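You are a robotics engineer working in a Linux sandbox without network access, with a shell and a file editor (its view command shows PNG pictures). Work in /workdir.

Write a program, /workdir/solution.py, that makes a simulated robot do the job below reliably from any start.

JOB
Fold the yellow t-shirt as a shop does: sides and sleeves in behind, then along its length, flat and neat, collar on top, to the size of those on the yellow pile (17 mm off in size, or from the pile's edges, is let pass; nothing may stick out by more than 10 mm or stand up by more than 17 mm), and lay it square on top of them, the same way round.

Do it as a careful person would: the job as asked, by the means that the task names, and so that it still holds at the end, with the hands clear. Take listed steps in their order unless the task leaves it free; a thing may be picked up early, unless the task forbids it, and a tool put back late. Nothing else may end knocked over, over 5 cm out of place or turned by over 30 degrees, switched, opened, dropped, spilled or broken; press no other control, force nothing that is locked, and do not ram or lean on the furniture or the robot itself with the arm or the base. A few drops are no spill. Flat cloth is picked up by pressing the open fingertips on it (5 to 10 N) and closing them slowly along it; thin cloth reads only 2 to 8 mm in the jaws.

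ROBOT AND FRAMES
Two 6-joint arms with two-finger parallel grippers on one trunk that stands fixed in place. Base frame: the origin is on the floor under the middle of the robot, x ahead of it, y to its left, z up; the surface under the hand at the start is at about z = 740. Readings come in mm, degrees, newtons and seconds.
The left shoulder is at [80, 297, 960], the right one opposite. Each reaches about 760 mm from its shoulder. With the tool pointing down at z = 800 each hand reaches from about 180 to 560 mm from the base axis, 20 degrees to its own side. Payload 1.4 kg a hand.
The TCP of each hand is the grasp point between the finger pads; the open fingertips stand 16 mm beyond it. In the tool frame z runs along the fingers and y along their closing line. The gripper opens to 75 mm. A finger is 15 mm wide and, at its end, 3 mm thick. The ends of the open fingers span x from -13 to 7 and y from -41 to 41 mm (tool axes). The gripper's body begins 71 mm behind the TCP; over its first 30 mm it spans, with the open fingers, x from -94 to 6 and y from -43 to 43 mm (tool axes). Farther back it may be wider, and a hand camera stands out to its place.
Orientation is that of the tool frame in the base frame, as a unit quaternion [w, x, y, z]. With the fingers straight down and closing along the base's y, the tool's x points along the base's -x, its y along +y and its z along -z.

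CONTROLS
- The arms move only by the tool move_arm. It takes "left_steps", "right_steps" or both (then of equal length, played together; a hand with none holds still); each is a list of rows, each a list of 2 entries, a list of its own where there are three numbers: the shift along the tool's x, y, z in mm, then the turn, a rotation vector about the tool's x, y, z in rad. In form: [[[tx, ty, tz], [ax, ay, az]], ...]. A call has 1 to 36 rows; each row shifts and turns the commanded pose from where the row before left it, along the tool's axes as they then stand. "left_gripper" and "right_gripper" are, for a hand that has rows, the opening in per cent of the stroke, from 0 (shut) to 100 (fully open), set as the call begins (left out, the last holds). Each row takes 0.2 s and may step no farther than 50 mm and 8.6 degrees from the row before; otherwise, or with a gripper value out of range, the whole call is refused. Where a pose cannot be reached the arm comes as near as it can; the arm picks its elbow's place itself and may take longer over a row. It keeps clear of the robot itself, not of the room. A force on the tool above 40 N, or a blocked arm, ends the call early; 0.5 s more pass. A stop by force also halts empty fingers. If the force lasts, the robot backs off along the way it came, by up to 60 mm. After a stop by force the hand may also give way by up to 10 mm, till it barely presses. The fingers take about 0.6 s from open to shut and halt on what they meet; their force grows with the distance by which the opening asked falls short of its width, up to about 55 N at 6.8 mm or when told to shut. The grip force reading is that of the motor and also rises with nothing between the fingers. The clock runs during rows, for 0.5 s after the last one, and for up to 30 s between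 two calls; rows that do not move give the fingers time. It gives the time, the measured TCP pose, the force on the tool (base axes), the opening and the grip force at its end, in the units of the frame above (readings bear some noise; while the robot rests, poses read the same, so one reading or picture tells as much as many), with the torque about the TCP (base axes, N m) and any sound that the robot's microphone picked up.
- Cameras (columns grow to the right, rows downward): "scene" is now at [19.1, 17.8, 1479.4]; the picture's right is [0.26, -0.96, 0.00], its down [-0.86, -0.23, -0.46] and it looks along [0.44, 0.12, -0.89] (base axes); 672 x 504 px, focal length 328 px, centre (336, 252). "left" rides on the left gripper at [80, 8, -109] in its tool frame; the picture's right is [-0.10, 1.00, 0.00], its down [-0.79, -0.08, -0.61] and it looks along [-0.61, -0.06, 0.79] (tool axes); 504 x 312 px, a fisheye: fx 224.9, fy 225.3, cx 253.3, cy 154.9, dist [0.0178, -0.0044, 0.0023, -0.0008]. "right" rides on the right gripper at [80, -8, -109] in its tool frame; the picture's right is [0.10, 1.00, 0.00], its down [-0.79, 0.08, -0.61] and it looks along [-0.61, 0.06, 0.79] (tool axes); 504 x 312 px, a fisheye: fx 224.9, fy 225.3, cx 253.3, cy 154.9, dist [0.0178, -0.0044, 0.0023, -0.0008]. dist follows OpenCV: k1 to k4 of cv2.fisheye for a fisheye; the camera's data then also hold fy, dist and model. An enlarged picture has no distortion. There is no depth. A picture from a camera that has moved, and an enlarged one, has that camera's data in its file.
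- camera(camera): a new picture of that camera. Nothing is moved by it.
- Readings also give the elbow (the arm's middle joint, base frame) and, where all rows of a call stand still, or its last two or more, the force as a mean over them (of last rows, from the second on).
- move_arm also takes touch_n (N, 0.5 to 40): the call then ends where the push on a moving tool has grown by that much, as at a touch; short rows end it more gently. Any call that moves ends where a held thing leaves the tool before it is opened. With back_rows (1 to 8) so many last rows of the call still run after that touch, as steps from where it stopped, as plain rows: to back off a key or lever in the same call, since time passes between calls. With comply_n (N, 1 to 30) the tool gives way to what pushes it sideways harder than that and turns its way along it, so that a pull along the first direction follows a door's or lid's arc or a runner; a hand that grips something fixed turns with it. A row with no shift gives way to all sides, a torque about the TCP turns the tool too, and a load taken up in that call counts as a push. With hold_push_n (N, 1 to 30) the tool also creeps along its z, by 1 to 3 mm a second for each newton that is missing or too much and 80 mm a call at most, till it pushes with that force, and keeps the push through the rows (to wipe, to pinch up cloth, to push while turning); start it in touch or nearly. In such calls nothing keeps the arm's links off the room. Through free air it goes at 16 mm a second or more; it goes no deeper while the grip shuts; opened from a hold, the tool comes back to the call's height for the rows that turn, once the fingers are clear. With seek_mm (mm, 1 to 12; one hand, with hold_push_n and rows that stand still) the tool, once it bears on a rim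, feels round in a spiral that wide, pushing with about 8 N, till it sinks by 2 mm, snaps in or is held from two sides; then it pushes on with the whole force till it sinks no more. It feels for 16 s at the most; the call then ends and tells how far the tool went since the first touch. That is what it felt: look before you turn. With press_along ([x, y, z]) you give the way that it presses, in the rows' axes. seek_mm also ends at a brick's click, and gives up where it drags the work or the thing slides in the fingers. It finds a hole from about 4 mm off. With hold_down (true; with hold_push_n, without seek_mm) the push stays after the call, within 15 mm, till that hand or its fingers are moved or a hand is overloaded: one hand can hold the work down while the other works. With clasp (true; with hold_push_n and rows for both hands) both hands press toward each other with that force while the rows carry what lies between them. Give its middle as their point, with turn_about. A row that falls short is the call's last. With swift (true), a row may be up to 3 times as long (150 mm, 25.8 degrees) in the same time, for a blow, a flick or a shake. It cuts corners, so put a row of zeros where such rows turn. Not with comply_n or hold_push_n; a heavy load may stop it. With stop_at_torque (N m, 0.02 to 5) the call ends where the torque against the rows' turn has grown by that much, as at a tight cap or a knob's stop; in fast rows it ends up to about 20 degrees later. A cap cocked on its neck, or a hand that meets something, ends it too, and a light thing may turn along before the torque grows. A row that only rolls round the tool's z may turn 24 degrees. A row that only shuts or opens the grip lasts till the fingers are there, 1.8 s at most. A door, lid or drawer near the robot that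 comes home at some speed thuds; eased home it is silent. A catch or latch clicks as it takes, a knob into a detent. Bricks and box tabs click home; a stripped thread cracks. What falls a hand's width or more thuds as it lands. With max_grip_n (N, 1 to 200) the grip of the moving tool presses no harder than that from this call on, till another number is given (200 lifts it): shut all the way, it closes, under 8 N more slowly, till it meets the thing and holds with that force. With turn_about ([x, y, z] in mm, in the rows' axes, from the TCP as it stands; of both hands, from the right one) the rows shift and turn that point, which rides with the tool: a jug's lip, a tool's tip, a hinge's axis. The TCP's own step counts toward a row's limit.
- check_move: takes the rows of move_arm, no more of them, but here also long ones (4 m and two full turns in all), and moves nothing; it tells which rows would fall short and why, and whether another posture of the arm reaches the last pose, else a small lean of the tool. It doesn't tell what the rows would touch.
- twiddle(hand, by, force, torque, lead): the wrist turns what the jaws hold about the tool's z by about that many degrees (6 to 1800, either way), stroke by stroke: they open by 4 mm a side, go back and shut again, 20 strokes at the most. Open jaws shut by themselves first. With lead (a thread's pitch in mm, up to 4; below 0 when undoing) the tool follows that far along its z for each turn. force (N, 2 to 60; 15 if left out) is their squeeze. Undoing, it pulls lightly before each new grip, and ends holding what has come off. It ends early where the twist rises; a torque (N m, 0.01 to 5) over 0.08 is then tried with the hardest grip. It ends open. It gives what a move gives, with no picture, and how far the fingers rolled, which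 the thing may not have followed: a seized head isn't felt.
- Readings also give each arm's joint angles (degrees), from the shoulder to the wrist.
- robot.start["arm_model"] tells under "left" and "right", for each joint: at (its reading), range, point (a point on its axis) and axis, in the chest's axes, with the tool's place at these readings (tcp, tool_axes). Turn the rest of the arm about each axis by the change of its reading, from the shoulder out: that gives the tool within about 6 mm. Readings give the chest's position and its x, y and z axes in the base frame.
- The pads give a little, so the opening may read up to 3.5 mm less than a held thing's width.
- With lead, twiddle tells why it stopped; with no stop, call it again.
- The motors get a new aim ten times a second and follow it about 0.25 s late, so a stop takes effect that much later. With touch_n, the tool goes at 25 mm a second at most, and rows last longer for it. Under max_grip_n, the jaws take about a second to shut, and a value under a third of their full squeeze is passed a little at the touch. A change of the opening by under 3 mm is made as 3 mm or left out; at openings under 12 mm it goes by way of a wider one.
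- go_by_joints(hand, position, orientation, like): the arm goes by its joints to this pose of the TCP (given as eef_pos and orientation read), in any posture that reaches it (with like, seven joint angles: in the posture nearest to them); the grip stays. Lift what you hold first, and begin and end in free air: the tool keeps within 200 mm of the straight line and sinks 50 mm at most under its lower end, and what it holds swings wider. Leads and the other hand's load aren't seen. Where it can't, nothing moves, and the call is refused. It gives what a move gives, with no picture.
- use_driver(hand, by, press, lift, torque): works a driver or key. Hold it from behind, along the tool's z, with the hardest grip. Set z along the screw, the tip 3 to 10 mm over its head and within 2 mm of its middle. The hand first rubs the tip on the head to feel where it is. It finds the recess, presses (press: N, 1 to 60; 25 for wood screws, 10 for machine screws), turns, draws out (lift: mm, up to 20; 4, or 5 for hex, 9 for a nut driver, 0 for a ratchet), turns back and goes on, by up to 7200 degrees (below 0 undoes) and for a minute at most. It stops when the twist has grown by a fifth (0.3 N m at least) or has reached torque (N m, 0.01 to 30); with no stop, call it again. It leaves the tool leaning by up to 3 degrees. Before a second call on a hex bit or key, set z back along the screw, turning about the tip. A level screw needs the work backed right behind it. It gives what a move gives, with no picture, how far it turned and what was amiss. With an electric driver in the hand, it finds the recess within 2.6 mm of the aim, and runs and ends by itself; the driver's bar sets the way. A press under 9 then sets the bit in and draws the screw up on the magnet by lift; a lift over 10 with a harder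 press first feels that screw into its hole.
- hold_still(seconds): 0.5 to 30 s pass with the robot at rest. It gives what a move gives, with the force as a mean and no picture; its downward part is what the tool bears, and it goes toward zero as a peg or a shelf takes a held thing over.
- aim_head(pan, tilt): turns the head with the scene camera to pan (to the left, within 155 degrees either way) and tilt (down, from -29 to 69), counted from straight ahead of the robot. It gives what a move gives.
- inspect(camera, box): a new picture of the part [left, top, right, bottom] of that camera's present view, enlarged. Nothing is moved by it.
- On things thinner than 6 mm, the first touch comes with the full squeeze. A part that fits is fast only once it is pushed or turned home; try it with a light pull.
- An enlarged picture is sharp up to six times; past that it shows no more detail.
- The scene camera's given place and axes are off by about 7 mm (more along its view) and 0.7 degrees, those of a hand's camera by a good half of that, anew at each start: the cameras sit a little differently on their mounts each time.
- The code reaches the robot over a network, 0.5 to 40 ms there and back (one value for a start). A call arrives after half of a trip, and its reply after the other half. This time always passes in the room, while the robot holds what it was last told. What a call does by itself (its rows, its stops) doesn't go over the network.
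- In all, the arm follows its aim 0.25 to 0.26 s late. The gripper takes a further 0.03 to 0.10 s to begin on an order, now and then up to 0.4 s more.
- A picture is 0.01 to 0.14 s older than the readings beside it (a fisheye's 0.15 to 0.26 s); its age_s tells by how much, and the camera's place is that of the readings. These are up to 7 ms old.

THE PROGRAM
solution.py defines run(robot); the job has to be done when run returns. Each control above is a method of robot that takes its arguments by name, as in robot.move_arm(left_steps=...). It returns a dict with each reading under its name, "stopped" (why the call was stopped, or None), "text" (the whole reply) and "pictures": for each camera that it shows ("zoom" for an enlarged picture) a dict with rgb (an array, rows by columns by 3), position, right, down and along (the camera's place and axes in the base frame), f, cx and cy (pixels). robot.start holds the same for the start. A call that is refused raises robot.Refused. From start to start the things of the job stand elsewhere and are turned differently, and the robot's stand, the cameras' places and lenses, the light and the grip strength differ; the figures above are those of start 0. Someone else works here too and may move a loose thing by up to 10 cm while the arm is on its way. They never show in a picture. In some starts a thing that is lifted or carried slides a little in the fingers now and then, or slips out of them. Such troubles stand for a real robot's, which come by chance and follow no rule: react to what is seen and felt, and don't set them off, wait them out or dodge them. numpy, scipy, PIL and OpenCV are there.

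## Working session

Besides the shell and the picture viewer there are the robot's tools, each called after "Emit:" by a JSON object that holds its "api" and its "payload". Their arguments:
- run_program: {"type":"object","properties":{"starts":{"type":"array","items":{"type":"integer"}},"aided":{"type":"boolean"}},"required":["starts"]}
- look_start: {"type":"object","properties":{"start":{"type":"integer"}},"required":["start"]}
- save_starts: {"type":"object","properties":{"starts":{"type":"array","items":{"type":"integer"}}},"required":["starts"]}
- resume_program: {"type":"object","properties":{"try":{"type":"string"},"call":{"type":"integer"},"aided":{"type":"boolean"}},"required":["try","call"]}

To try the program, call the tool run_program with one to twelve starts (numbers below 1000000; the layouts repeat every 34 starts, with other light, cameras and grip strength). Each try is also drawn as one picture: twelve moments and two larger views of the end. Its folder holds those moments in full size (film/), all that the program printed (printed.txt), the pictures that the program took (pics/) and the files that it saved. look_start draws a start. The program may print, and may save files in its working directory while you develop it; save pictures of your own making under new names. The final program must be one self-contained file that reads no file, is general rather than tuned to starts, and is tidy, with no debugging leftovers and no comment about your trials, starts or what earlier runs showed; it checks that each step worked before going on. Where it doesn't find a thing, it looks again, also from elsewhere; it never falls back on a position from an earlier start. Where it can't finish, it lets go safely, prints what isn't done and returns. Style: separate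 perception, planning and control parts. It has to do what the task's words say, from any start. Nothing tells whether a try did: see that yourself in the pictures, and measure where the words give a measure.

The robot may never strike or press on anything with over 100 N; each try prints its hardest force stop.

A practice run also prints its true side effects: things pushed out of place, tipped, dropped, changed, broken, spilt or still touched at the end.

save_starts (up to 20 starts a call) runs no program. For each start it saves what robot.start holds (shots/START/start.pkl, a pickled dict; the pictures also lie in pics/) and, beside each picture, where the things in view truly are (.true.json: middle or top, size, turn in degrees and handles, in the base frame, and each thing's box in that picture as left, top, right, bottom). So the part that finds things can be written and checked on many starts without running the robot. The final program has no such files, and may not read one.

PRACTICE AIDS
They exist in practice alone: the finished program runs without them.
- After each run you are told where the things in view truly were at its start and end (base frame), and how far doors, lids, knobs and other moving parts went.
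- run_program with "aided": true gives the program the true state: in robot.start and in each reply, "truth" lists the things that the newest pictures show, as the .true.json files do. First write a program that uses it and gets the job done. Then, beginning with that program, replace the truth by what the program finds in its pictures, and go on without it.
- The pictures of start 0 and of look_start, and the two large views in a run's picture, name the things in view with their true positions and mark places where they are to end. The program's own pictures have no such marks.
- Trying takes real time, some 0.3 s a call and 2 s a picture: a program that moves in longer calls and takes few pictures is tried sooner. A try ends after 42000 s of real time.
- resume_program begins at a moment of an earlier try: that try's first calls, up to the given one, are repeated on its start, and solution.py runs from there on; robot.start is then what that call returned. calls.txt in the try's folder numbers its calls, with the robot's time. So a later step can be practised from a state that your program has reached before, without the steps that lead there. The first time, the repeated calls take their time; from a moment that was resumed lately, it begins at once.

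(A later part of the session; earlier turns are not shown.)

```bash
cd /workdir/dev; cat ctl.py dbg.py
```

```text
# ---------------------------------------------------------------- control

FRICTION = np.radians([0.33, 1.0, 1.15, 1.85, 1.2, 1.5])     # how far each joint trails its command
STIFFNESS = np.array([80, 80, 80, 10, 10, 10.0])              # N m for each radian that a joint is held back
FINGER_POINT = np.array([5.5, 2.5, 16.0])                     # the finger's point as the hand camera sees it, jaws shut
ROW_MM, ROW_RAD = 48.0, np.radians(8.3)
CALL_ROWS = 13
STROKE = 75.0


class Arm:
    """One arm: what it was told, what it reads, and what the pictures say about its true place."""

    def __init__(self, start, hand):
        self.hand, self.chain = hand, Chain(start, hand)
        # joint offsets (6), base shift (2), camera shift (3) and turn (3) on its mount
        self.errors = np.zeros(14)
        self.doubt = np.diag(np.r_[np.radians([0.9, 1.5, 1.5, 2.2, 1.6, 2.3]), 6, 6, 4, 4, 5, [0.006] * 3] ** 2)
        self.seen_at = None
        self.read(start)
        self.command, self.lead, self.goal = self.pose, np.zeros(6), self.chain.goal(self.q, 0.0)

    def read(self, reply):
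        self.joints = np.radians(np.array(reply[self.hand + "_joint angles"])[Chain.JOINTS])
        self.pose = np.array(reply[self.hand + "_eef_pos"]), quaternion_matrix(reply[self.hand + "_orientation"])
        self.force = np.array(reply[self.hand + "_contact_force"])
        self.opening = reply[self.hand + "_opening"]

    @property
    def q(self):
        """The joints as they truly stand."""
        return self.joints + self.errors[:6]

    @property
    def tip(self):
        return self.chain.tip(self.q)

    def friction(self, q):
        """The friction grows at the shoulder with the reach."""
        reach = np.linalg.norm((self.chain.tip(q) - self.chain.points[0])[:2])
        return FRICTION * np.r_[1, 1 + 0.0027 * max(reach - 200, 0), 1 + 0.0004 * max(reach - 200, 0), 1, 1, 1]

    def bend(self, q, force):
        """How far the command must lie beyond this posture for the fingertips to push with the force."""
        tcp, tool, points, axes = self.chain.forward(q)
        return cross(axes, tcp + tool @ TIP - points) @ force / 1000 / STIFFNESS

    def commands(self, postures, force):
        """Poses to command so that the joints, for all their friction, pass through these true postures."""
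        now, lead, poses, told = self.q, self.lead, [], []
        for q in postures:
            way, band = q - now, self.friction(q)
            moves = np.abs(way) > np.radians(0.13)
            keeps = (lead * way > 0) & (np.abs(lead) > 0.6 * band) & (np.abs(lead) < 1.6 * band) & (len(postures) <= 4)
            lead = np.where(moves & ~keeps, np.sign(way) * band, lead)
            now = np.where(moves, q, now)
            told.append(now - self.errors[:6] + lead + self.bend(now, force))
            poses.append(self.chain.forward(told[-1])[:2])
        return poses, told

    def halted(self):
        """A stop has made the measured pose the commanded one."""
        self.command, self.lead = self.pose, np.zeros(6)
        self.goal = replace(self.chain.goal(self.q, self.goal.heading), slack=self.goal.slack)

    def _camera_at(self, camera, errors):
        """The hand camera's true pose if the arm had these errors."""
        read_tcp, read_tool, _, _ = self.chain.forward(self.joints)
        tcp, tool, _, _ = self.chain.forward(self.joints + errors[:6], np.r_[errors[6:8], 0])
        true = copy.copy(camera)
        true.position = tcp + tool @ (read_tool.T @ (camera.position - read_tcp) + errors[8:11])
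        true.axes = tool @ Rot.from_rotvec(errors[11:]).as_matrix() @ read_tool.T @ camera.axes
        return true

    def true_camera(self, camera):
        return self._camera_at(camera, self.errors)

    def _slopes(self, measure):
        steps = np.diag(np.sqrt(np.diag(self.doubt)) * 0.01)
        here = measure(self.errors)
        return here, np.array([(measure(self.errors + s) - here) / s.sum() for s in steps]).T

    def _accept(self, errors, doubt):
        self.errors, self.doubt = errors, (doubt + doubt.T) / 2
        self.chain.shift, self.chain.offsets = np.r_[errors[6:8], 0], errors[:6]

    def learn_fingers(self, camera):
        """Where the camera sits on its mount, from where it sees the empty fingers' points."""
        for side in (-1, 1):
            point = (FINGER_POINT + (0, self.opening / 2, 0)) * (1, side, 1)

            def pixel(errors):
                tcp, tool, _, _ = self.chain.forward(self.joints + errors[:6], np.r_[errors[6:8], 0])
                return self._camera_at(camera, errors).project(tcp + tool @ point)

            expected, slopes = self._slopes(pixel)
            seen = fingertip_pixel(camera, expected)
            spread = slopes @ self.doubt @ slopes.T + 1.5 ** 2 * np.eye(2)
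            if seen is not None and (seen - expected) @ np.linalg.solve(spread, seen - expected) < 14:
                gain = self.doubt @ slopes.T @ np.linalg.inv(spread)
                self._accept(self.errors + gain @ (seen - expected), self.doubt - gain @ slopes @ self.doubt)

    def learn_touch(self, z, error=1.5):
        """The fingertips rest on something at height z."""
        def height(errors):
            return self.chain.tip(self.joints + errors[:6])[2:]

        expected, slopes = self._slopes(height)
        spread = slopes @ self.doubt @ slopes.T + error ** 2
        gain = self.doubt @ slopes.T / spread
        note(f"  {self.hand} touch: off {expected[0] - z:.1f} sd {np.sqrt(spread[0, 0]):.1f}")
        self._accept(self.errors + gain @ (z - expected), self.doubt - gain @ slopes @ self.doubt)

    def learn_place(self, camera, grid, field, z=CLOTH_Z):
        """Where the arm truly is, from cloth edges that the scene camera has mapped. False if they don't match."""
        if self.seen_at is not None:
            moved = min(np.abs(self.joints - self.seen_at).max() / 0.4, 1.0)
            self.doubt[:6, :6] += np.eye(6) * np.radians(0.08 + 0.25 * moved) ** 2
        self.seen_at = self.joints
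        pivot, true = self.tip, self.true_camera(camera)

        def move(errors):
            other = self._camera_at(camera, errors)
            turn = other.axes @ true.axes.T
            return np.r_[other.position - pivot - turn @ (true.position - pivot), Rot.from_matrix(turn).as_rotvec()]

        _, slopes = self._slopes(move)
        prior = slopes @ self.doubt @ slopes.T
        change, posterior, share, count = register(true, grid, field, prior, pivot, z)
        surprise = change @ np.linalg.solve(prior, change)
        note(f"  {self.hand} sees: change {change[:3].round(1)} {np.degrees(change[3:]).round(1)} share {share:.2f} n {count} surprise {surprise:.0f}")
        if share < 0.45 or count < 80 or surprise > 70:
            return False
        gain = self.doubt @ slopes.T @ np.linalg.inv(prior)
        self._accept(self.errors + gain @ change, self.doubt - gain @ (prior - posterior) @ gain.T)
        return True


class Motion:
    """Moves both arms together along planned postures."""

    def __init__(self, robot):
        self.robot = robot
        self.arms = {hand: Arm(robot.start, hand) for hand in HANDS}
        self.chains = {hand: arm.chain for hand, arm in self.arms.items()}
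        self.stopped, self.fell_short = None, False

    def _read(self, reply):
        for arm in self.arms.values():
            arm.read(reply)
        self.reply = reply

    def _call(self, rows, opening=None, **options):
        for hand in rows:
            options[hand + "_steps"] = rows[hand]
            if opening is not None:
                options[hand + "_gripper"] = 100 * opening / STROKE
        self._read(self.robot.move_arm(**options))
        self.stopped = self.reply["stopped"]
        if self.stopped:
            note(f"  STOP {self.stopped}")
            for arm in self.arms.values():
                arm.halted()

    def _find_command(self, hands):
        """After a row fell short the commanded pose is unknown; a stop at the slightest push makes it the measured one."""
        for way in (1, -1, 1):
            self._call({hand: [[(self.arms[hand].pose[1].T @ UP * way * 6).tolist(), [0, 0, 0]]] * 3 for hand in hands},
                       touch_n=0.5)
            if self.stopped:
                return
        for hand in hands:
            self.arms[hand].halted()

    def follow(self, postures, opening=None, rest=0, forces=None):
        """Play lists of true postures, one a row; opening is in mm. Gives the reason if it ended early."""
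        count = max(len(way) for way in postures.values()) + rest
        forces = forces or {hand: np.zeros(3) for hand in postures}
        plans = {hand: self.arms[hand].commands(list(way) + [way[-1]] * (count - len(way)), forces[hand])
                 for hand, way in postures.items()}
        rows, last = [], {hand: self.arms[hand].command for hand in plans}
        for i in range(count):
            steps = {hand: (poses[i][0] - last[hand][0], Rot.from_matrix(last[hand][1].T @ poses[i][1]).as_rotvec())
                     for hand, (poses, _) in plans.items()}
            parts = int(max(max(np.linalg.norm(s) / ROW_MM, np.linalg.norm(t) / ROW_RAD) for s, t in steps.values())) + 1
            for _ in range(parts):
                row = {}
                for hand, (shift, turn) in steps.items():
                    place, tool = last[hand]
                    last[hand] = place + shift / parts, tool @ Rot.from_rotvec(turn / parts).as_matrix()
                    row[hand] = [(tool.T @ shift / parts).tolist(), (turn / parts).tolist()], last[hand], plans[hand][1][i]
                rows.append(row)
        calls = -(-len(rows) // CALL_ROWS)
        for i in range(calls):
            chunk = rows[i * len(rows) // calls:(i + 1) * len(rows) // calls]
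            self._call({hand: [row[hand][0] for row in chunk] for hand in plans}, opening)
            reason = self.stopped or next((text for key, text in self.reply.items() if "hand out of reach" in key), None)
            self.fell_short = bool(reason and not self.stopped)
            if reason:
                if self.fell_short:
                    note(f"  SHORT {[k[:5] for k in self.reply if 'out of reach' in k]} {reason}")
                    self._find_command(plans)
                return reason
            for hand in plans:
                arm = self.arms[hand]
                _, arm.command, told = chunk[-1][hand]
                band = 1.6 * arm.friction(arm.q)
                arm.lead = np.clip(told - arm.joints - arm.bend(arm.q, forces[hand]), -band, band)
        return None

    def postures(self):
        return {hand: arm.q for hand, arm in self.arms.items()}

    def glide(self, route, step=25.0, opening=None, rest=0, forces=None):
        """Move the fingertips through a list of {hand: goal}, in straight lines of `step` mm a row."""
        rows, starts = [], {hand: self.arms[hand].goal for hand in route[0]}
        for ends in route:
            length = max(max(np.linalg.norm(ends[h].tip - starts[h].tip) / step,
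                             np.abs(np.subtract(astuple(ends[h])[1:4], astuple(starts[h])[1:4])).max() / 6) for h in ends)
            count = max(1, int(np.ceil(length - 0.05)))
            rows += [{h: starts[h].toward(ends[h], i / count) for h in ends} for i in range(1, count + 1)]
            starts = ends
        for caution in range(3):
            postures, now, worst = {hand: [] for hand in starts}, self.postures(), (0,)
            for chain in self.chains.values():
                chain.caution = caution
            for row in rows:
                now, miss, gap = solve_both(self.chains, row, now, steady=True)
                for hand in row:
                    postures[hand].append(now[hand])
                if miss > worst[0]: worst = (miss, gap, " ".join(f"{h[0]} {row[h].tip.round()} q {np.degrees(now[h]).round()}" for h in row))
            if worst[0] > 15: note("  hard goal miss %.0f gap %.0f %s" % worst)
            for hand, goal in starts.items():
                self.arms[hand].goal = goal
            reason = self.follow(postures, opening, rest, forces)
            if not (reason and self.fell_short):
                break
            rows = rows[np.argmin([sum(np.linalg.norm(g.tip - self.arms[h].tip) for h, g in row.items()) for row in rows]):]
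        for chain in self.chains.values():
            chain.caution = 0
        return reason

    def clearance(self, postures):
        """The least gap between the two arms in these postures."""
        return ball_gaps(*(arm.chain.balls(postures.get(hand, arm.q)) for hand, arm in self.arms.items())).min()

    def travel(self, goals, opening=None, rest=0):
        """Swing to the goals together, or one arm after the other where that keeps them farther apart."""
        ends, _, _ = solve_both(self.chains, goals, {h: q for h, q in self.postures().items() if h not in goals})

        def gap(order):
            at, least = {}, 40.0
            for hands in order:
                for share in np.linspace(0.1, 1, 10):
                    at.update({h: self.arms[h].q + share * (ends[h] - self.arms[h].q) for h in hands})
                    least = min(least, self.clearance(at))
            return least - 5 * len(order)

        order = max([[tuple(goals)]] + ([[("left",), ("right",)], [("right",), ("left",)]] if len(goals) > 1 else []), key=gap)
        if gap(order) < 25: note(f"  travel {order} gap {gap(order):.0f}")
        for hands in order:
            reason = self.swing({hand: ends[hand] for hand in hands}, opening, rest * (hands is order[-1]))
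            if reason:
                return reason
            for hand in hands:
                self.arms[hand].goal = goals[hand]
        return None

    def swing(self, ends, opening=None, rest=0, clear=850.0):
        """Go by the joints to these postures, with the empty fingertips kept high on the way."""
        count = 2
        for hand, end in ends.items():
            arm = self.arms[hand]
            poses = [arm.chain.forward(q)[:2] for q in np.linspace(arm.q, end, 9)]
            count = max(count, *(8 * max(np.linalg.norm(b[0] - a[0]) / 40, Rot.from_matrix(a[1].T @ b[1]).magnitude() / 0.125)
                                 for a, b in zip(poses, poses[1:])))
        count, postures = int(np.ceil(count)), {}
        for hand, end in ends.items():
            arm, way = self.arms[hand], []
            heights = arm.tip[2], arm.chain.tip(end)[2]
            for i, q in enumerate(np.linspace(arm.q, end, count + 1)[1:-1], 1):
                goal = arm.chain.goal(q, 0.0)
                height = min(clear, heights[0] + 25 * i, heights[1] + 25 * (count - i))
                way.append(arm.chain.solve(goal.but(UP * max(height - goal.tip[2], 0), slack=0.3), q)[0])
            postures[hand] = way + [end]
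        return self.follow(postures, opening, rest)

    def bear(self, loads):
        """Press straight down with so many newtons, from where the fingertips rest."""
        for hand, load in loads.items():
            arm = self.arms[hand]
            band = arm.friction(arm.q)
            arm.lead = np.clip(arm.bend(arm.q, -UP * load), -band / 2, band / 2)
        return self.follow({hand: [self.arms[hand].q] for hand in loads}, forces={hand: -UP * load for hand, load in loads.items()})

    def grip(self, hands, opening, **options):
        """Set the jaws and leave the arms as they are."""
        self._call({hand: [[[0, 0, 0], [0, 0, 0]]] for hand in hands}, opening, **options)
        return self.stopped

import os, time, pickle, json
_T0 = time.time()
START = int(os.getcwd().split("start")[-1].split("_")[0]) if "start" in os.path.basename(os.getcwd()) else 0
VAR = START // 34
np.set_printoptions(precision=1, suppress=True, linewidth=170)
def note(text):
    with open("log.txt", "a") as f: f.write(text + "\n")
def state(m, tag, hands=("left", "right")):
    s = f"[{tag}] t={m.reply['t']:.1f} real={time.time()-_T0:.0f} gap={m.clearance({}):.0f}"
    for h in hands:
        a = m.arms[h]; g = a.chain.goal(a.q, a.goal.heading)
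        s += f"\n    {h[0]} tip={a.tip.round(1)} e={(a.tip-a.goal.tip).round(1)} h/l/t={g.heading:.0f}/{g.lean:.0f}/{g.tilt:.0f} F={a.force} o={a.opening}"
    note(s)
def keep(name, view, frame, polys=(), z=745, u=(-60, 500), v=(-280, 280)):
    U, V = np.meshgrid(np.arange(u[1], u[0], -1.0), np.arange(v[1], v[0], -1.0), indexing="ij")
    px = view.cameras[-1].project(np.dstack([frame.at(U, V), np.full(U.shape, z)])).astype(np.float32)
    im = cv2.remap(view.cameras[-1].rgb, px[..., 0], px[..., 1], cv2.INTER_LINEAR)
    for poly in polys:
        l = frame.local(poly)
        for a, b in zip(l, np.roll(l, -1, 0)):
            for p in np.linspace(a, b, max(2, int(np.linalg.norm(a - b) / 6))): cv2.circle(im, (int(round(v[1] - p[1])), int(round(u[1] - p[0]))), 1, (0, 0, 255), -1)
    cv2.imwrite(f"top_{name}.png", im[..., ::-1])
def rect(frame, u0, u1, half=94.5): return frame.at(np.array([u0, u0, u1, u1], float), np.array([half, -half, -half, half]))
```

```bash
cd /workdir/dev; cat job11.py
```

```text
PARK = {"left": Goal(np.array([150.0, 540, 1000]), 70, 10, slack=1), "right": Goal(np.array([90.0, -540, 1000]), -82, 10, slack=1)}
SIDE = {"left": 1, "right": -1}
def above(xy, z=0.0): return np.r_[xy, TABLE_Z + z]
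def wrap(degrees): return (degrees + 180) % 360 - 180
def between(a, b, shift, turn, length=432):
    mid = a.at(length / 2, 0) + shift * (b.at(length / 2, 0) - a.at(length / 2, 0))
    return centred(mid, a.angle + turn * (b.angle - a.angle), length)
def half_outline(hem, shoulder):
    """face down, with the flap on the +v side folded in"""
    return np.vstack([[(0, hem), (418, shoulder)], OUTLINE[OUTLINE[:, 1] < 80][:-1], [(0, -164.5)]])
def trailing_angle(start, end, angle, length=240.0):
    """The way that a thing lies after its front was towed in a straight line."""
    way = bearing(end - start); off = np.radians(wrap(angle - way))
    return angle + np.degrees(2 * np.arctan(np.tan(off / 2) * np.exp(-np.linalg.norm(end - start) / length)) - off)

def turning_frames(start, end, pile, count=6, diagonal=-42.0):
    """The shirt's places while it is turned: it is shifted mostly along the held diagonal, and keeps off the pile."""
    angles = np.linspace(start.angle, end.angle, count + 1)
    ease = [np.outer(direction(a), direction(a)) + 0.12 * np.eye(2) for a in (angles[1:] + angles[:-1]) / 2 + diagonal]
    middles = np.tile(start.at(216, 0), (count + 1, 1))
    first, rim = 0, along_outline(pile, 10)
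    while first < count:
        pull = np.linalg.solve(sum(ease[first:]), end.at(216, 0) - middles[first])
        middles[first + 1] = middles[first] + ease[first] @ pull
        first += 1
        for _ in range(20 * (first < count)):
            if cKDTree(rim).query(centred(middles[first], angles[first], 432).at(*along_outline(OUTLINE, 10).T))[0].min() > 30: break
            middles[first, 1] += 6
    return [centred(middle, angle, 432) for middle, angle in zip(middles, angles)]
def arc_frame(start, end, share):
    """The frame that far along the one steady curve which leads from start to end."""
    turn = np.radians(wrap(end.angle - start.angle)); chord = end.origin - start.origin
    scale = share * np.sinc(share * turn / 2 / np.pi) / np.sinc(turn / 2 / np.pi)
    return Frame(start.origin + scale * np.linalg.norm(chord) * direction(bearing(chord) + np.degrees(turn) * (share - 1) / 2), start.angle + share * np.degrees(turn))
def pull_point(start, end, v, middle=112.0):
    """Where along the line v the folded shirt has to be pulled to follow that curve."""
    turn = wrap(end.angle - start.angle); chord = end.at(middle, 0) - start.at(middle, 0)
    way = direction(bearing(chord) - start.angle - turn / 2); lever = 80 ** 2 * np.radians(turn) / np.linalg.norm(chord)
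    return float(np.clip(middle + lever * way[1] + (v + lever * way[0]) * way[0] / way[1], 45, 160))


MIDDLE, SPREAD = 112.0, 80.0
def towed(frame, grip, path):
    """The folded shirt's frames while its point `grip` is drawn along the path."""
    lever, angle, frames = np.subtract(grip, (MIDDLE, 0)), frame.angle, [frame]
    for a, b in zip(path, path[1:]):
        arm, step = Frame((0, 0), angle).at(*lever), b - a
        angle += np.degrees((arm[0] * step[1] - arm[1] * step[0]) / (lever @ lever + SPREAD ** 2))
        frames.append(Frame(b - Frame((0, 0), angle).at(*grip), angle))
    return frames
def tow_route(start, end, grip, count=40):
    """Frames along the gently bowed pull that ends at the right angle, and the greatest and least side slip on its last part."""
    a, b = start.at(*grip), end.at(*grip); share = np.linspace(0, 1, count + 1)[:, None]
    def path(bow): return a + share * (b - a) + 4 * bow * share * (1 - share) * direction(bearing(b - a) + 90)
    bows = np.linspace(70, -70, 15)
    bow = np.interp(0, [wrap(towed(start, grip, path(x))[-1].angle - end.angle) for x in bows], bows)
    frames, points = towed(start, grip, path(bow)), path(bow)
    slip = [wrap(bearing(q - p) - F.angle - bearing(np.subtract(grip, (MIDDLE, 0)))) for F, p, q in zip(frames, points, points[1:])]
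    return frames, np.array(slip)
def clearance(a, b):
    """The gap between two folded shirts."""
    beyond = np.abs(b.local(along_outline(rect(a, 0, 225), 8)) - (MIDDLE, 0)) - (114, 94)
    return np.where(beyond.max(1) < 0, beyond.max(1), np.linalg.norm(np.maximum(beyond, 0), axis=1)).min()
def staging(start, end, grip, slip, gap):
    """Where the folded shirt has to lie to be drawn onto the pile by that point, with that much side slip."""
    lever = np.subtract(grip, (MIDDLE, 0)); frame = end
    while clearance(frame, end) < gap or min(clearance(arc_frame(start, frame, share), end) for share in (0.7, 0.8, 0.9)) < 14:
        hand = frame.at(*grip)
        frame = towed(frame, grip, [hand, hand - 5 * direction(frame.angle + bearing(lever) + slip)])[-1]
    return frame
def plan_approach(start, end, base):
    """The corner to pull by, and where the folded shirt is first to be put (None if it lies well)."""
    def reach(frame, u): return np.linalg.norm(frame.at(u, -55) - base)
    plans = []
    for at, way, cost in ((50, -1, 0), (70, -1, 3), (158, 1, 4), (144, 1, 7.5)):
        grip = (at + 6 * way, -52)
        frames, slip = tow_route(start, end, grip); late = slip[len(slip) // 3:] * way
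        if clearance(start, end) > 14 and abs(frames[-1].angle - end.angle) < 1:
            plans.append((cost - 3 + max(late.max() - 16, -late.min() - 10, np.abs(slip).max() - 28, 0) / 2, at, None))
        for slip in (0, 10, 20):
            for gap in (14, 40):
                frame = staging(start, end, grip, slip * way, gap); u = pull_point(start, frame, -55)
                plans.append((cost + (slip / 14) ** 2 + (gap < 20) + max(reach(frame, u) - 570, 0) / 15 + max(reach(frame, at) - 540, 0) / 15
                              + max(230 - rect(frame, 0, 225)[:, 0].min(), 0) / 10 + (u in (45, 160)), at, frame))
    return min(plans, key=lambda plan: plan[0])

class Job:
    def __init__(self, robot):
        self.robot, self.m = robot, Motion(robot)
        robot.aim_head(pan=-10, tilt=60)
        self.scene = self.corners = self.slab = None
    def zoom(self, poly, z=750):
        px = self.scene.project(np.c_[poly, np.full(len(poly), z)])
        mid, half = (px.max(0) + px.min(0)) / 2, ((px.max(0) - px.min(0)) / 2 / (4, 3)).max() * np.array([4, 3])
        half = np.minimum(half, (336, 252)); mid = np.clip(mid, half, (672, 504) - half)
        r = self.robot.inspect(camera="scene", box=[int(x) for x in np.r_[mid - half, mid + half]])
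        for t in r.get("truth", []):
            if "own_corners" in t and len(t["corners"]) == 4: self.corners = np.array(t["corners"], float)
            if "own_corners" not in t and "folded" in t["name"] and t["centre"][2] > 762: self.slab = np.array(t["centre"][:2], float), wrap(t["yaw"] + 90)
            if "own_corners" in t: note(f"  TRUTH top {t['top_z']} own {t['own_corners']} neck {t.get('neck')} corners {t['corners']}".replace(".0", ""))
            elif "folded" in t["name"]: note(f"  SLAB {t['centre']} {t['yaw'] + 90} tilt {t['tilt']}".replace(".0", ""))
        return Camera(r["pictures"]["zoom"])
    def look(self, poly=None, z=CLOTH_Z):
        self.m.travel(PARK)
        if poly is None:
            self.scene = Camera(self.robot.camera(camera="scene")["pictures"]["scene"])
        self.view = View([self.scene] if poly is None else [self.zoom(poly)], z)
        return self.view
    def calibrate(self, hands, field, z=CLOTH_Z):
        for h in hands:
            cam = Camera(self.robot.camera(camera=h)["pictures"][h]); a = self.m.arms[h]
            a.learn_fingers(cam); a.learn_place(cam, self.view.grid, field, z)
    def cost(self, hand, goals):
        q, total = None, 0.0
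        for goal in goals:
            q, miss = self.m.chains[hand].solve(goal, q); total += miss
        return total
    def best(self, hand, ways):
        costs = [self.cost(hand, way) for way in ways]; note(f"  costs {hand} {np.round(costs).astype(int)}")
        return ways[int(np.argmin(costs))]
    def press(self, goals, harder=0, load=7.0, learn=True):
        m = self.m; todo = goals
        for depth in (2, 7, 12, 17):
            m.glide([{h: g.but(-UP * depth) for h, g in todo.items()}], step=9.5)
            todo = {h: g for h, g in todo.items() if m.arms[h].force[2] < 5 and m.arms[h].tip[2] - g.tip[2] + depth < 5}
            if not todo: break
        m.bear({h: load + harder for h in goals})
        weak = {h: load + harder for h in goals if m.arms[h].force[2] < 0.8 * load}
        if weak: note(f"  weak {list(weak)}"); m.bear(weak)
        state(m, f"press {depth}", goals)
        for h, g in goals.items():
            arm = m.arms[h]
            if learn and abs(arm.tip[2] - g.tip[2]) < 14:
                arm.learn_touch(max(g.tip[2] + 1, TABLE_Z + (arm.opening / 2 + 3) * abs(np.sin(np.radians(g.tilt)))), 2.5)
    def peek(self, h): self.robot.inspect(camera=h, box=[172, 110, 332, 230])
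    def pinch(self, goals, field, opening=40, z=CLOTH_Z, deeper=None, show=(), scoop=None, least=None):
        m = self.m
        if field is not None:
            m.travel({h: g.but(UP * 70) for h, g in goals.items()}, opening, rest=2)
            self.calibrate(goals, field, z)
        todo, self.tries = dict(goals), {}
        for attempt in range(3):
            m.glide([{h: g.but(UP * 26) for h, g in todo.items()}], step=15, opening=opening + 8 * attempt)
            self.press(todo, 2 * attempt)
            for h in show:
                if h in todo: self.peek(h)
            self.tries.update({h: attempt for h in todo})
            if scoop and any(np.any(scoop[h]) for h in todo):
                for h, g in todo.items(): m.arms[h].goal = replace(m.chains[h].goal(m.arms[h].q, g.heading), slack=g.slack, floor=g.floor)
                m.glide([{h: m.arms[h].goal.but(scoop[h]) for h in todo}], step=max(np.linalg.norm(scoop[h]) for h in todo) / 3 + 0.1, opening=0, rest=4, forces={h: -UP * 7 for h in todo})
            else: m.grip(todo, 0, max_grip_n=40)
            for h in show:
                if h in todo: self.peek(h)
            note("  landed " + str({h: ((m.arms[h].tip - goals[h].tip).round(1), m.arms[h].opening, m.arms[h].force[2]) for h in todo}))
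            todo = {h: g.but(deeper[h] if deeper else 0) for h, g in todo.items() if not (least[h] if least and not attempt else 0.8) < m.arms[h].opening < 12}
            if not todo: return True
            note("  MISSED " + str(list(todo)))
            if attempt == 2: return False
            m.grip(todo, 26)
            m.glide([{h: g.but(UP * 48) for h, g in todo.items()}], step=20)
    def release(self, ways, opening=40):
        m = self.m
        state(m, "laid", ways)
        m.grip(ways, opening)
        m.glide([{h: m.arms[h].goal.but(w, slack=0.5) for h, w in ways.items()}], step=20)
    def turn(self, shape, F1, field, pile, lift):
        m = self.m; F0 = shape.frame
        frames = turning_frames(F0, F1, pile); note(f"  middles {[F.at(216, 0).round().tolist() for F in frames]}")
        def way(heading, uv, lean):
            return [Goal(above(F.at(*uv), lift if i else 2), heading + F.angle - F0.angle, lean, slack=0.6 if i else 0) for i, F in enumerate(frames)]
        chosen = {}
        for h, holds, lean in (("left", [(30, 135)], 5), ("right", [(362, -165), (325, -205), (280, -185), (230, -135)], 20)):
            for hold in holds:
                uv = F0.local(shape.at(*hold))
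                chosen[h] = self.best(h, [way(x, uv, lean)[::3] for x in range(-60, 141, 20)])
                if self.cost(h, chosen[h]) < 25: break
            note(f"  hold {h} {hold} heading {chosen[h][0].heading}")
        self.pinch({h: w[0] for h, w in chosen.items()}, field)
        ways = {h: way(w[0].heading, F0.local(m.arms[h].tip[:2]), w[0].lean) for h, w in chosen.items()}
        m.glide([{h: w[0].but(UP * lift) for h, w in ways.items()}] + [{h: w[i] for h, w in ways.items()} for i in range(1, len(frames))], step=25)
        self.release({h: UP * 55 for h in ways})
    def flip(self, shape, G, hem, shoulder, field, path, taut=16):
        m = self.m; F = shape.frame
        spots = {"left": (26, -hem), "right": (394, -shoulder)}
        g = {h: Goal(above(shape.at(*spots[h]), 2), F.angle + 180, 12) for h in HANDS}
        self.pinch(g, field)
        span = np.linalg.norm((m.arms["left"].tip - m.arms["right"].tip)[:2]) + taut
        end = {"left": np.array([26, hem * 0.96]), "right": np.array([26 + span, shoulder * 0.97])}
        def line(back, z, slack=1.0, G=G):
            return {h: Goal(above(G.at(end[h][0], end[h][1] - back), z), G.angle + 180, 12, slack=slack) for h in HANDS}
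        first = {h: g[h].but(np.r_[F.v * 20, 60], slack=.5) for h in HANDS}
        start, top = Frame(F.at(0, -2 * hem + 40), F.angle), Frame(G.at(0, -path[0][0]), G.angle)
        rise = [line(0, z, G=between(start, top, shift, turn)) for shift, turn, z in ((0.15, 0.1, 190), (0.5, 0.5, 310))]
        m.glide([first] + rise + [line(*path[0])], step=35)
        state(m, "top")
        m.glide([line(*p) for p in path[1:]] + [line(0, 14, .5)], step=25)
        self.release({h: np.r_[G.v * 12, 55] for h in g})
    def fold_over(self, shape, mask, widths, field, high, opening=42, inside=28):
        m = self.m; F = shape.frame
        u, v = side_edge(self.view, mask, F, 1, (10, 400)); far = line_fit(u, v); note(f"  far edge {v[::43]}")
        line = [F.at(u, np.polyval(far, u) - w) for u, w in zip((0, 400), widths)]
        L = Frame(line[0], bearing(line[1] - line[0]))
        rim = {"left": (16, -164.5), "right": (322, -251)}
        held = {h: L.local(shape.at(*rim[h]) + F.v * inside) for h in HANDS}
        g = {h: Goal(above(L.at(held[h][0], held[h][1] - opening / 2), 2), F.angle + 180, 8, -2.5 * (h == "right")) for h in HANDS}
        self.pinch(g, field, opening, deeper={"left": np.r_[F.v * 4, 0], "right": np.r_[F.v * 10, 0]}, least={"left": 0.8, "right": 1.85})
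        for h, more in (("left", 8), ("right", 14)): held[h][1] += more * self.tries[h]
        note(f"  held {held} got { {h: L.local(m.arms[h].tip[:2]) for h in g} }")
        view = View([self.zoom(rect(F, -60, 500, 300))]); keep("p", view, F)
        mask = view.blob(rect(F, 0, 400, 70)); moved = {h: 0.0 for h in HANDS}
        if mask is not None:
            u2, v2 = side_edge(view, mask & self.free, F, 1, (10, 400)); change = v2 - np.interp(u2, u, v); fine = np.abs(change) < 40
            note(f"  far edge moved {change[::43]}")
            if fine.sum() > 200: moved = {h: np.clip(np.polyval(line_fit(u2[fine], change[fine]), held[h][0]), -28, 5) for h in HANDS}
        ends = {"left": 24, "right": high}
        def arc(share):
            goals = {}
            for h in HANDS:
                r = max(-held[h][1], 35); a = share * (np.pi - np.arcsin((ends[h] - 18) / r))
                z = ends[h] if share == 1 else max(8 + 10 * share + (0.8 + 0.2 * share ** 3) * r * np.sin(a), ends[h] + 5 if share > 0.5 else 0)
                v = -r * np.cos(a) - 3 * share + moved[h] - (opening / 2 + moved[h]) * (1 - share) ** 3
                goals[h] = replace(g[h], tip=above(L.at(held[h][0], v), z), slack=.4, tilt=0)
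            return goals
        m.glide([arc(s) for s in (0.14, 0.32, 0.52, 0.72, 0.88, 1)], step=22)
        state(m, "laid")
        m._call({h: [[[0, 0, 0], [0, 0, 0]]] for h in HANDS}, None, left_gripper=66, right_gripper=90)
        m.glide([{h: m.arms[h].goal.but(np.r_[F.v * 12, 50], slack=0.5) for h in HANDS}], step=20)
    def fold_length(self, S, end, corners, mask, field, high, length, in_turn, inside=42, tilt=3, target=(220, -50)):
        m = self.m; opening = inside + 12
        ring = S.local(self.view.contour(mask)); model = np.c_[ring, outward_normals(ring, 5)][ring[:, 0] < 105][::2]
        lean = {"left": 33, "right": 25}
        g = {h: Goal(above(S.at(corners[h][0] - inside + opening / 2, corners[h][1]), 3 + (h == "left")), wrap(S.angle + 90 * SIDE[h]), lean[h], {"left": 6, "right": -tilt}[h], slack=0.02, floor=TABLE_Z + 36 * (h == "right")) for h in HANDS}
        deeper = {h: np.r_[-S.u * 5 + S.v * SIDE[h] * 4, 0] for h in HANDS}
        if in_turn:
            self.pinch({"left": replace(g["left"], lean=16, tilt=5)}, field, opening, 746, deeper=deeper, show=["left"], scoop={"left": np.r_[-S.u * 9, -2]}); tries = self.tries
            m.glide([{"left": replace(g["left"], tip=m.arms["left"].tip + UP * 12, lean=35, tilt=3)}])
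            self.pinch({"right": replace(g["right"], lean=23)}, field, opening, 746, deeper=deeper, show=["right"]); self.tries.update(tries)
        else: self.pinch(g, field, opening, 746, deeper=deeper, show=HANDS, scoop={"left": np.r_[-S.u * 14, -2], "right": np.zeros(3)})
        note(f"  corners {corners} got { {h: S.local(m.arms[h].tip[:2]) for h in g} }")
        spot = {h: corners[h][0] - {"left": 32 if in_turn else 27, "right": inside}[h] - 9 * self.tries[h] for h in g}; held = np.mean(list(spot.values()))
        def pair(F, u, z, rise, spread=4, slack=0.3, lean=0):
            more = {h: (spot[h] - held) * direction(rise) for h in HANDS}
            return {h: replace(g[h], tip=above(F.at(u + more[h][0], corners[h][1] - SIDE[h] * spread), z + more[h][1]), slack=slack, tilt=lean * SIDE[h], heading=g[h].heading + F.angle - S.angle) for h in HANDS}
        lifted = S.at(held + 34, 0); route = [pair(S, held + 20, 30, 10, 1, lean=tilt), pair(S, held + 34, 150, 40, lean=tilt)]
        for share in (0.33, 0.67, 1):
            at = lifted + share * (np.array(target) - lifted); F = Frame(at, trailing_angle(lifted, at, S.angle))
            route.append(pair(F, 0, 150 + 35 * share, 50, lean=tilt))
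        m.glide(route, step=22)
        state(m, "towed")
        guess = Frame(F.at(95 - held, 0), F.angle)
        view = View([self.zoom(rect(guess, -90, 260, 190))], 746)
        mask = view.blob(rect(guess, 0, 90, 70)); H = guess
        if mask is not None:
            H, share = follow_edges(view, mask & self.free, model, guess)
            note(f"  hem guess {guess.origin} {guess.angle:.1f} found {guess.local(H.origin)} {H.angle - guess.angle:.1f} share {share:.2f} hands {H.local(at)}")
            keep("t", view, guess, [H.at(*model[:, :2].T)[i:i + 1] for i in range(0, len(model), 2)], u=(-90, 300), v=(-160, 160))
            if share < 0.35: H = guess
        fold = end - length; r = held - fold
        last = np.sqrt(r ** 2 - (high - 25) ** 2)
        m.glide([pair(H, H.local(at)[0] - 12, 184, 60), pair(H, fold + 40, 178, 85), pair(H, fold - 40, 165, 110), pair(H, fold - 0.62 * r, max(125, high + 30), 135), pair(H, fold - 0.9 * last, max(80, high + 12), 160), pair(H, fold - last, high, 180)], step=22)
        P = Frame(H.at(fold, 0), wrap(H.angle + 180))
        keep("l", View([self.zoom(rect(P, -60, 290, 200))]), P, [rect(P, 0, 225)], z=764, u=(-40, 255), v=(-150, 150))
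        self.release({h: np.r_[-H.u * 10 - H.v * SIDE[h] * 12, 45] for h in g}, 68)
        return P
    def side_pinch(self, K, at, edge, field, tilt=14, scoop=14, opening=54, outside=11, lean=10):
        m = self.m; h = "right"; half = opening / 2 * np.cos(np.radians(tilt)); arm = m.arms[h]
        g = Goal(above(K.at(at, edge - outside + half), (opening / 2 + 3) * np.sin(np.radians(tilt))), K.angle, lean, tilt, floor=TABLE_Z + 36)
        m.travel({h: g.but(UP * 80)}, opening, rest=2)
        self.calibrate([h], field, 754)
        m.glide([{h: g.but(UP * 36)}], step=15)
        self.press({h: g}, learn=False)
        arm.goal = replace(g, tip=arm.tip); self.peek(h)
        m.glide([{h: arm.goal.but(np.r_[K.v * scoop, 0.7 * (TABLE_Z + 2 - g.tip[2])])}], step=scoop / 4, opening=0, rest=3, forces={h: -UP * 7})
        state(m, "shut", [h]); self.peek(h)
        got = K.local(arm.tip[:2]); note(f"  got {got} edge {edge} at {at}")
        now = arm.chain.goal(arm.q, K.angle); self.clamp = now.heading - K.angle, now.lean
        return got
    def holding(self, F, grip, z, tilt):
        return {"right": Goal(above(F.at(*grip), z), F.angle + self.clamp[0], self.clamp[1], tilt, floor=TABLE_Z + 16, firm=1)}
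    def let_go(self, F):
        m = self.m; m.grip(["right"], 30)
        m.glide([{"right": m.arms["right"].goal.but(np.r_[-F.v * out, up])} for out, up in ((10, 25), (48, 80))], step=18)
    def stage(self, K, S, edges, field):
        m = self.m; h = "right"; arm = m.arms[h]
        at = pull_point(K, S, -55); edge = float(np.interp(at, *edges["right"]))
        u, v = self.side_pinch(K, at, edge, field)[0], edge + 32
        span = np.linalg.norm(S.at(u, v) - K.at(u, v)); note(f"  stage at {at:.0f} got {u:.0f} span {span:.0f} turn {S.angle - K.angle:.0f} to {S.origin} {S.angle:.1f}")
        shares = np.linspace(0, 1, int(span / 24) + 2)[1:]
        route = [self.holding(arc_frame(K, S, share), (u, v), 24 if share < 1 else 16, 18) for share in shares]
        m.glide([{h: arm.goal.but(UP * 20, tilt=16)}] + route, step=30); state(m, "staged", [h])
        self.let_go(S)
    def drag(self, K, at, length, edges, Q, mask, field, top, tilt, mark):
        m = self.m; h = "right"; arm = m.arms[h]; way = np.sign(at - MIDDLE)
        T = centred(Q.at(110, 0), Q.angle, length)
        before = self.corners
        edge = float(np.interp(at, *edges["right"]))
        got = self.side_pinch(K, at, edge, field)
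        pull = np.array([got[0] + 6 * way, edge + 41]); lever = pull - (MIDDLE, 0)
        grip = got + ((-12, 5) if way < 0 else (3, -2))
        frames, slip = tow_route(K, centred(Q.at(110, 0), Q.angle - 2 * way, length), pull)
        table = np.array([(*F.at(*pull), F.angle) for F in frames]); gone = np.r_[0, np.cumsum(np.linalg.norm(np.diff(table[:, :2], axis=0), axis=1))]; span = gone[-1]
        note(f"  drag at {at:.0f} grip {grip} span {span:.0f} turn {T.angle - K.angle:.0f} slip {slip[::8]} end {frames[-1].angle - T.angle:.1f} T {T.origin} {T.angle:.1f} clamp {np.array(self.clamp)}")
        def place(left):
            x, y, angle = (np.interp(span - left, gone, c) for c in table.T)
            return Frame((x, y) - Frame((0, 0), angle).at(*pull), angle)
        def height(left): return np.interp(left, (8, 20, 34, 52, 280, 320, 400), (58, 76, 96, top, top, 76, 24))
        def goal(left): return self.holding(place(left), grip, height(left), np.interp(height(left), (24, 58), (18, tilt)))
        def route(a, b): return [goal(left) for left in np.linspace(a, b, int((a - b) / 24) + 2)[1:]]
        shots = {}
        def shoot(tag):
            shots[tag] = dict(arm.true_camera(Camera(self.robot.camera(camera=h)["pictures"][h])).__dict__, tip=arm.tip, corners=self.corners, slab=self.slab)
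            pickle.dump((shots, K.origin, K.angle, T.origin, T.angle, length, before), open("shots.pkl", "wb"))
        def check(tag, guess, z=810):
            state(m, tag, [h])
            camera = self.zoom(rect(T, -70, 300, 200), 800); P, score = mark.find(camera, guess, z)
            note(f"  PRINT {tag} {T.local(P.at(length / 2, 0)) - (length / 2, 0)} {P.angle - T.angle:.1f} score {score:.2f} grip in it {P.local(arm.tip[:2])} planned {guess.angle - T.angle:.1f}")
            keep(tag, View([camera]), Q, [rect(Q, -6, 223)], z=800, u=(-60, 280), v=(-150, 220)); shoot(tag)
        def truth_error():
            """where the centre has to go and by what it has to turn (aided)"""
            if self.corners is None: return np.zeros(2), 0.0
            def ordered(c, angle): l = Frame(c.mean(0), angle).local(c); return c[np.argsort(np.arctan2(l[:, 1], l[:, 0]))]
            a, b = ordered(before[:, :2], K.angle), ordered(self.corners[:, :2], T.angle)
            box = bearing((a[1] - a[0]) + (a[2] - a[3]) + np.array([[0, 1], [-1, 0]]) @ ((a[3] - a[0]) + (a[2] - a[1])))
            use = [i for i in range(4) if i != (0 if way < 0 else 1)]; p, q = a[use] - a[use].mean(0), b[use] - b[use].mean(0)
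            turn = np.degrees(np.arctan2((p[:, 0] * q[:, 1] - p[:, 1] * q[:, 0]).sum(), (p * q).sum()))
            centre = b[use].mean(0) + Frame((0, 0), turn).at(*(a.mean(0) + 7 * direction(box) - a[use].mean(0)))
            slab = self.slab or (Q.at(108, 0), Q.angle)
            shift, by = slab[0] - centre, wrap(slab[1] - box - turn); note(f"  TRUE ERROR {-Frame((0, 0), T.angle).local(shift)} {-by:.1f}")
            return shift, by
        m.glide([self.holding(K, grip, 18, tilt)], step=20, rest=1); shoot("ref")
        m.glide([goal(span - 8)] + route(span - 8, 90), step=30); check("b", place(75), 815)
        m.glide(route(90, 52) + [goal(34), goal(20), goal(8)], step=25); check("d", T)
        F = place(8)
        for tag in "ef":
            shift, by = truth_error(); shift = shift * min(1, 30 / (np.linalg.norm(shift) + 1e-6))
            F = centred(F.at(length / 2, 0) + shift, F.angle + np.clip(1.2 * by, -14, 14), length)
            m.glide([self.holding(F, grip, 58, tilt)], step=8); check(tag, T)
        truth_error()
        self.let_go(T)
        self.truth_error = truth_error
        return T
    def survey(self, P, z, name):
        m = self.m; arm = m.arms["right"]; shots = []
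        for dv in (45, -45):
            m.travel({"right": Goal(above(P.at(95, dv), z + 125), P.angle, -8, slack=0.6)}, 75, rest=2)
            camera = Camera(self.robot.camera(camera="right")["pictures"]["right"])
            px = arm.true_camera(camera).project(np.c_[along_outline(rect(P, -25, 255, 125), 20), np.full(len(along_outline(rect(P, -25, 255, 125), 20)), TABLE_Z + z)])
            box = [int(x) for x in np.r_[np.maximum(px.min(0), 0), np.minimum(px.max(0), (504, 312))]]
            try: r = self.robot.inspect(camera="right", box=box)
            except self.robot.Refused as e: note(f"  survey refused {e}"); continue
            c = arm.true_camera(Camera(r["pictures"]["zoom"])); shots.append(dict(c.__dict__))
        pickle.dump((P.origin, P.angle, z, shots), open(f"survey_{name}.pkl", "wb"))
```

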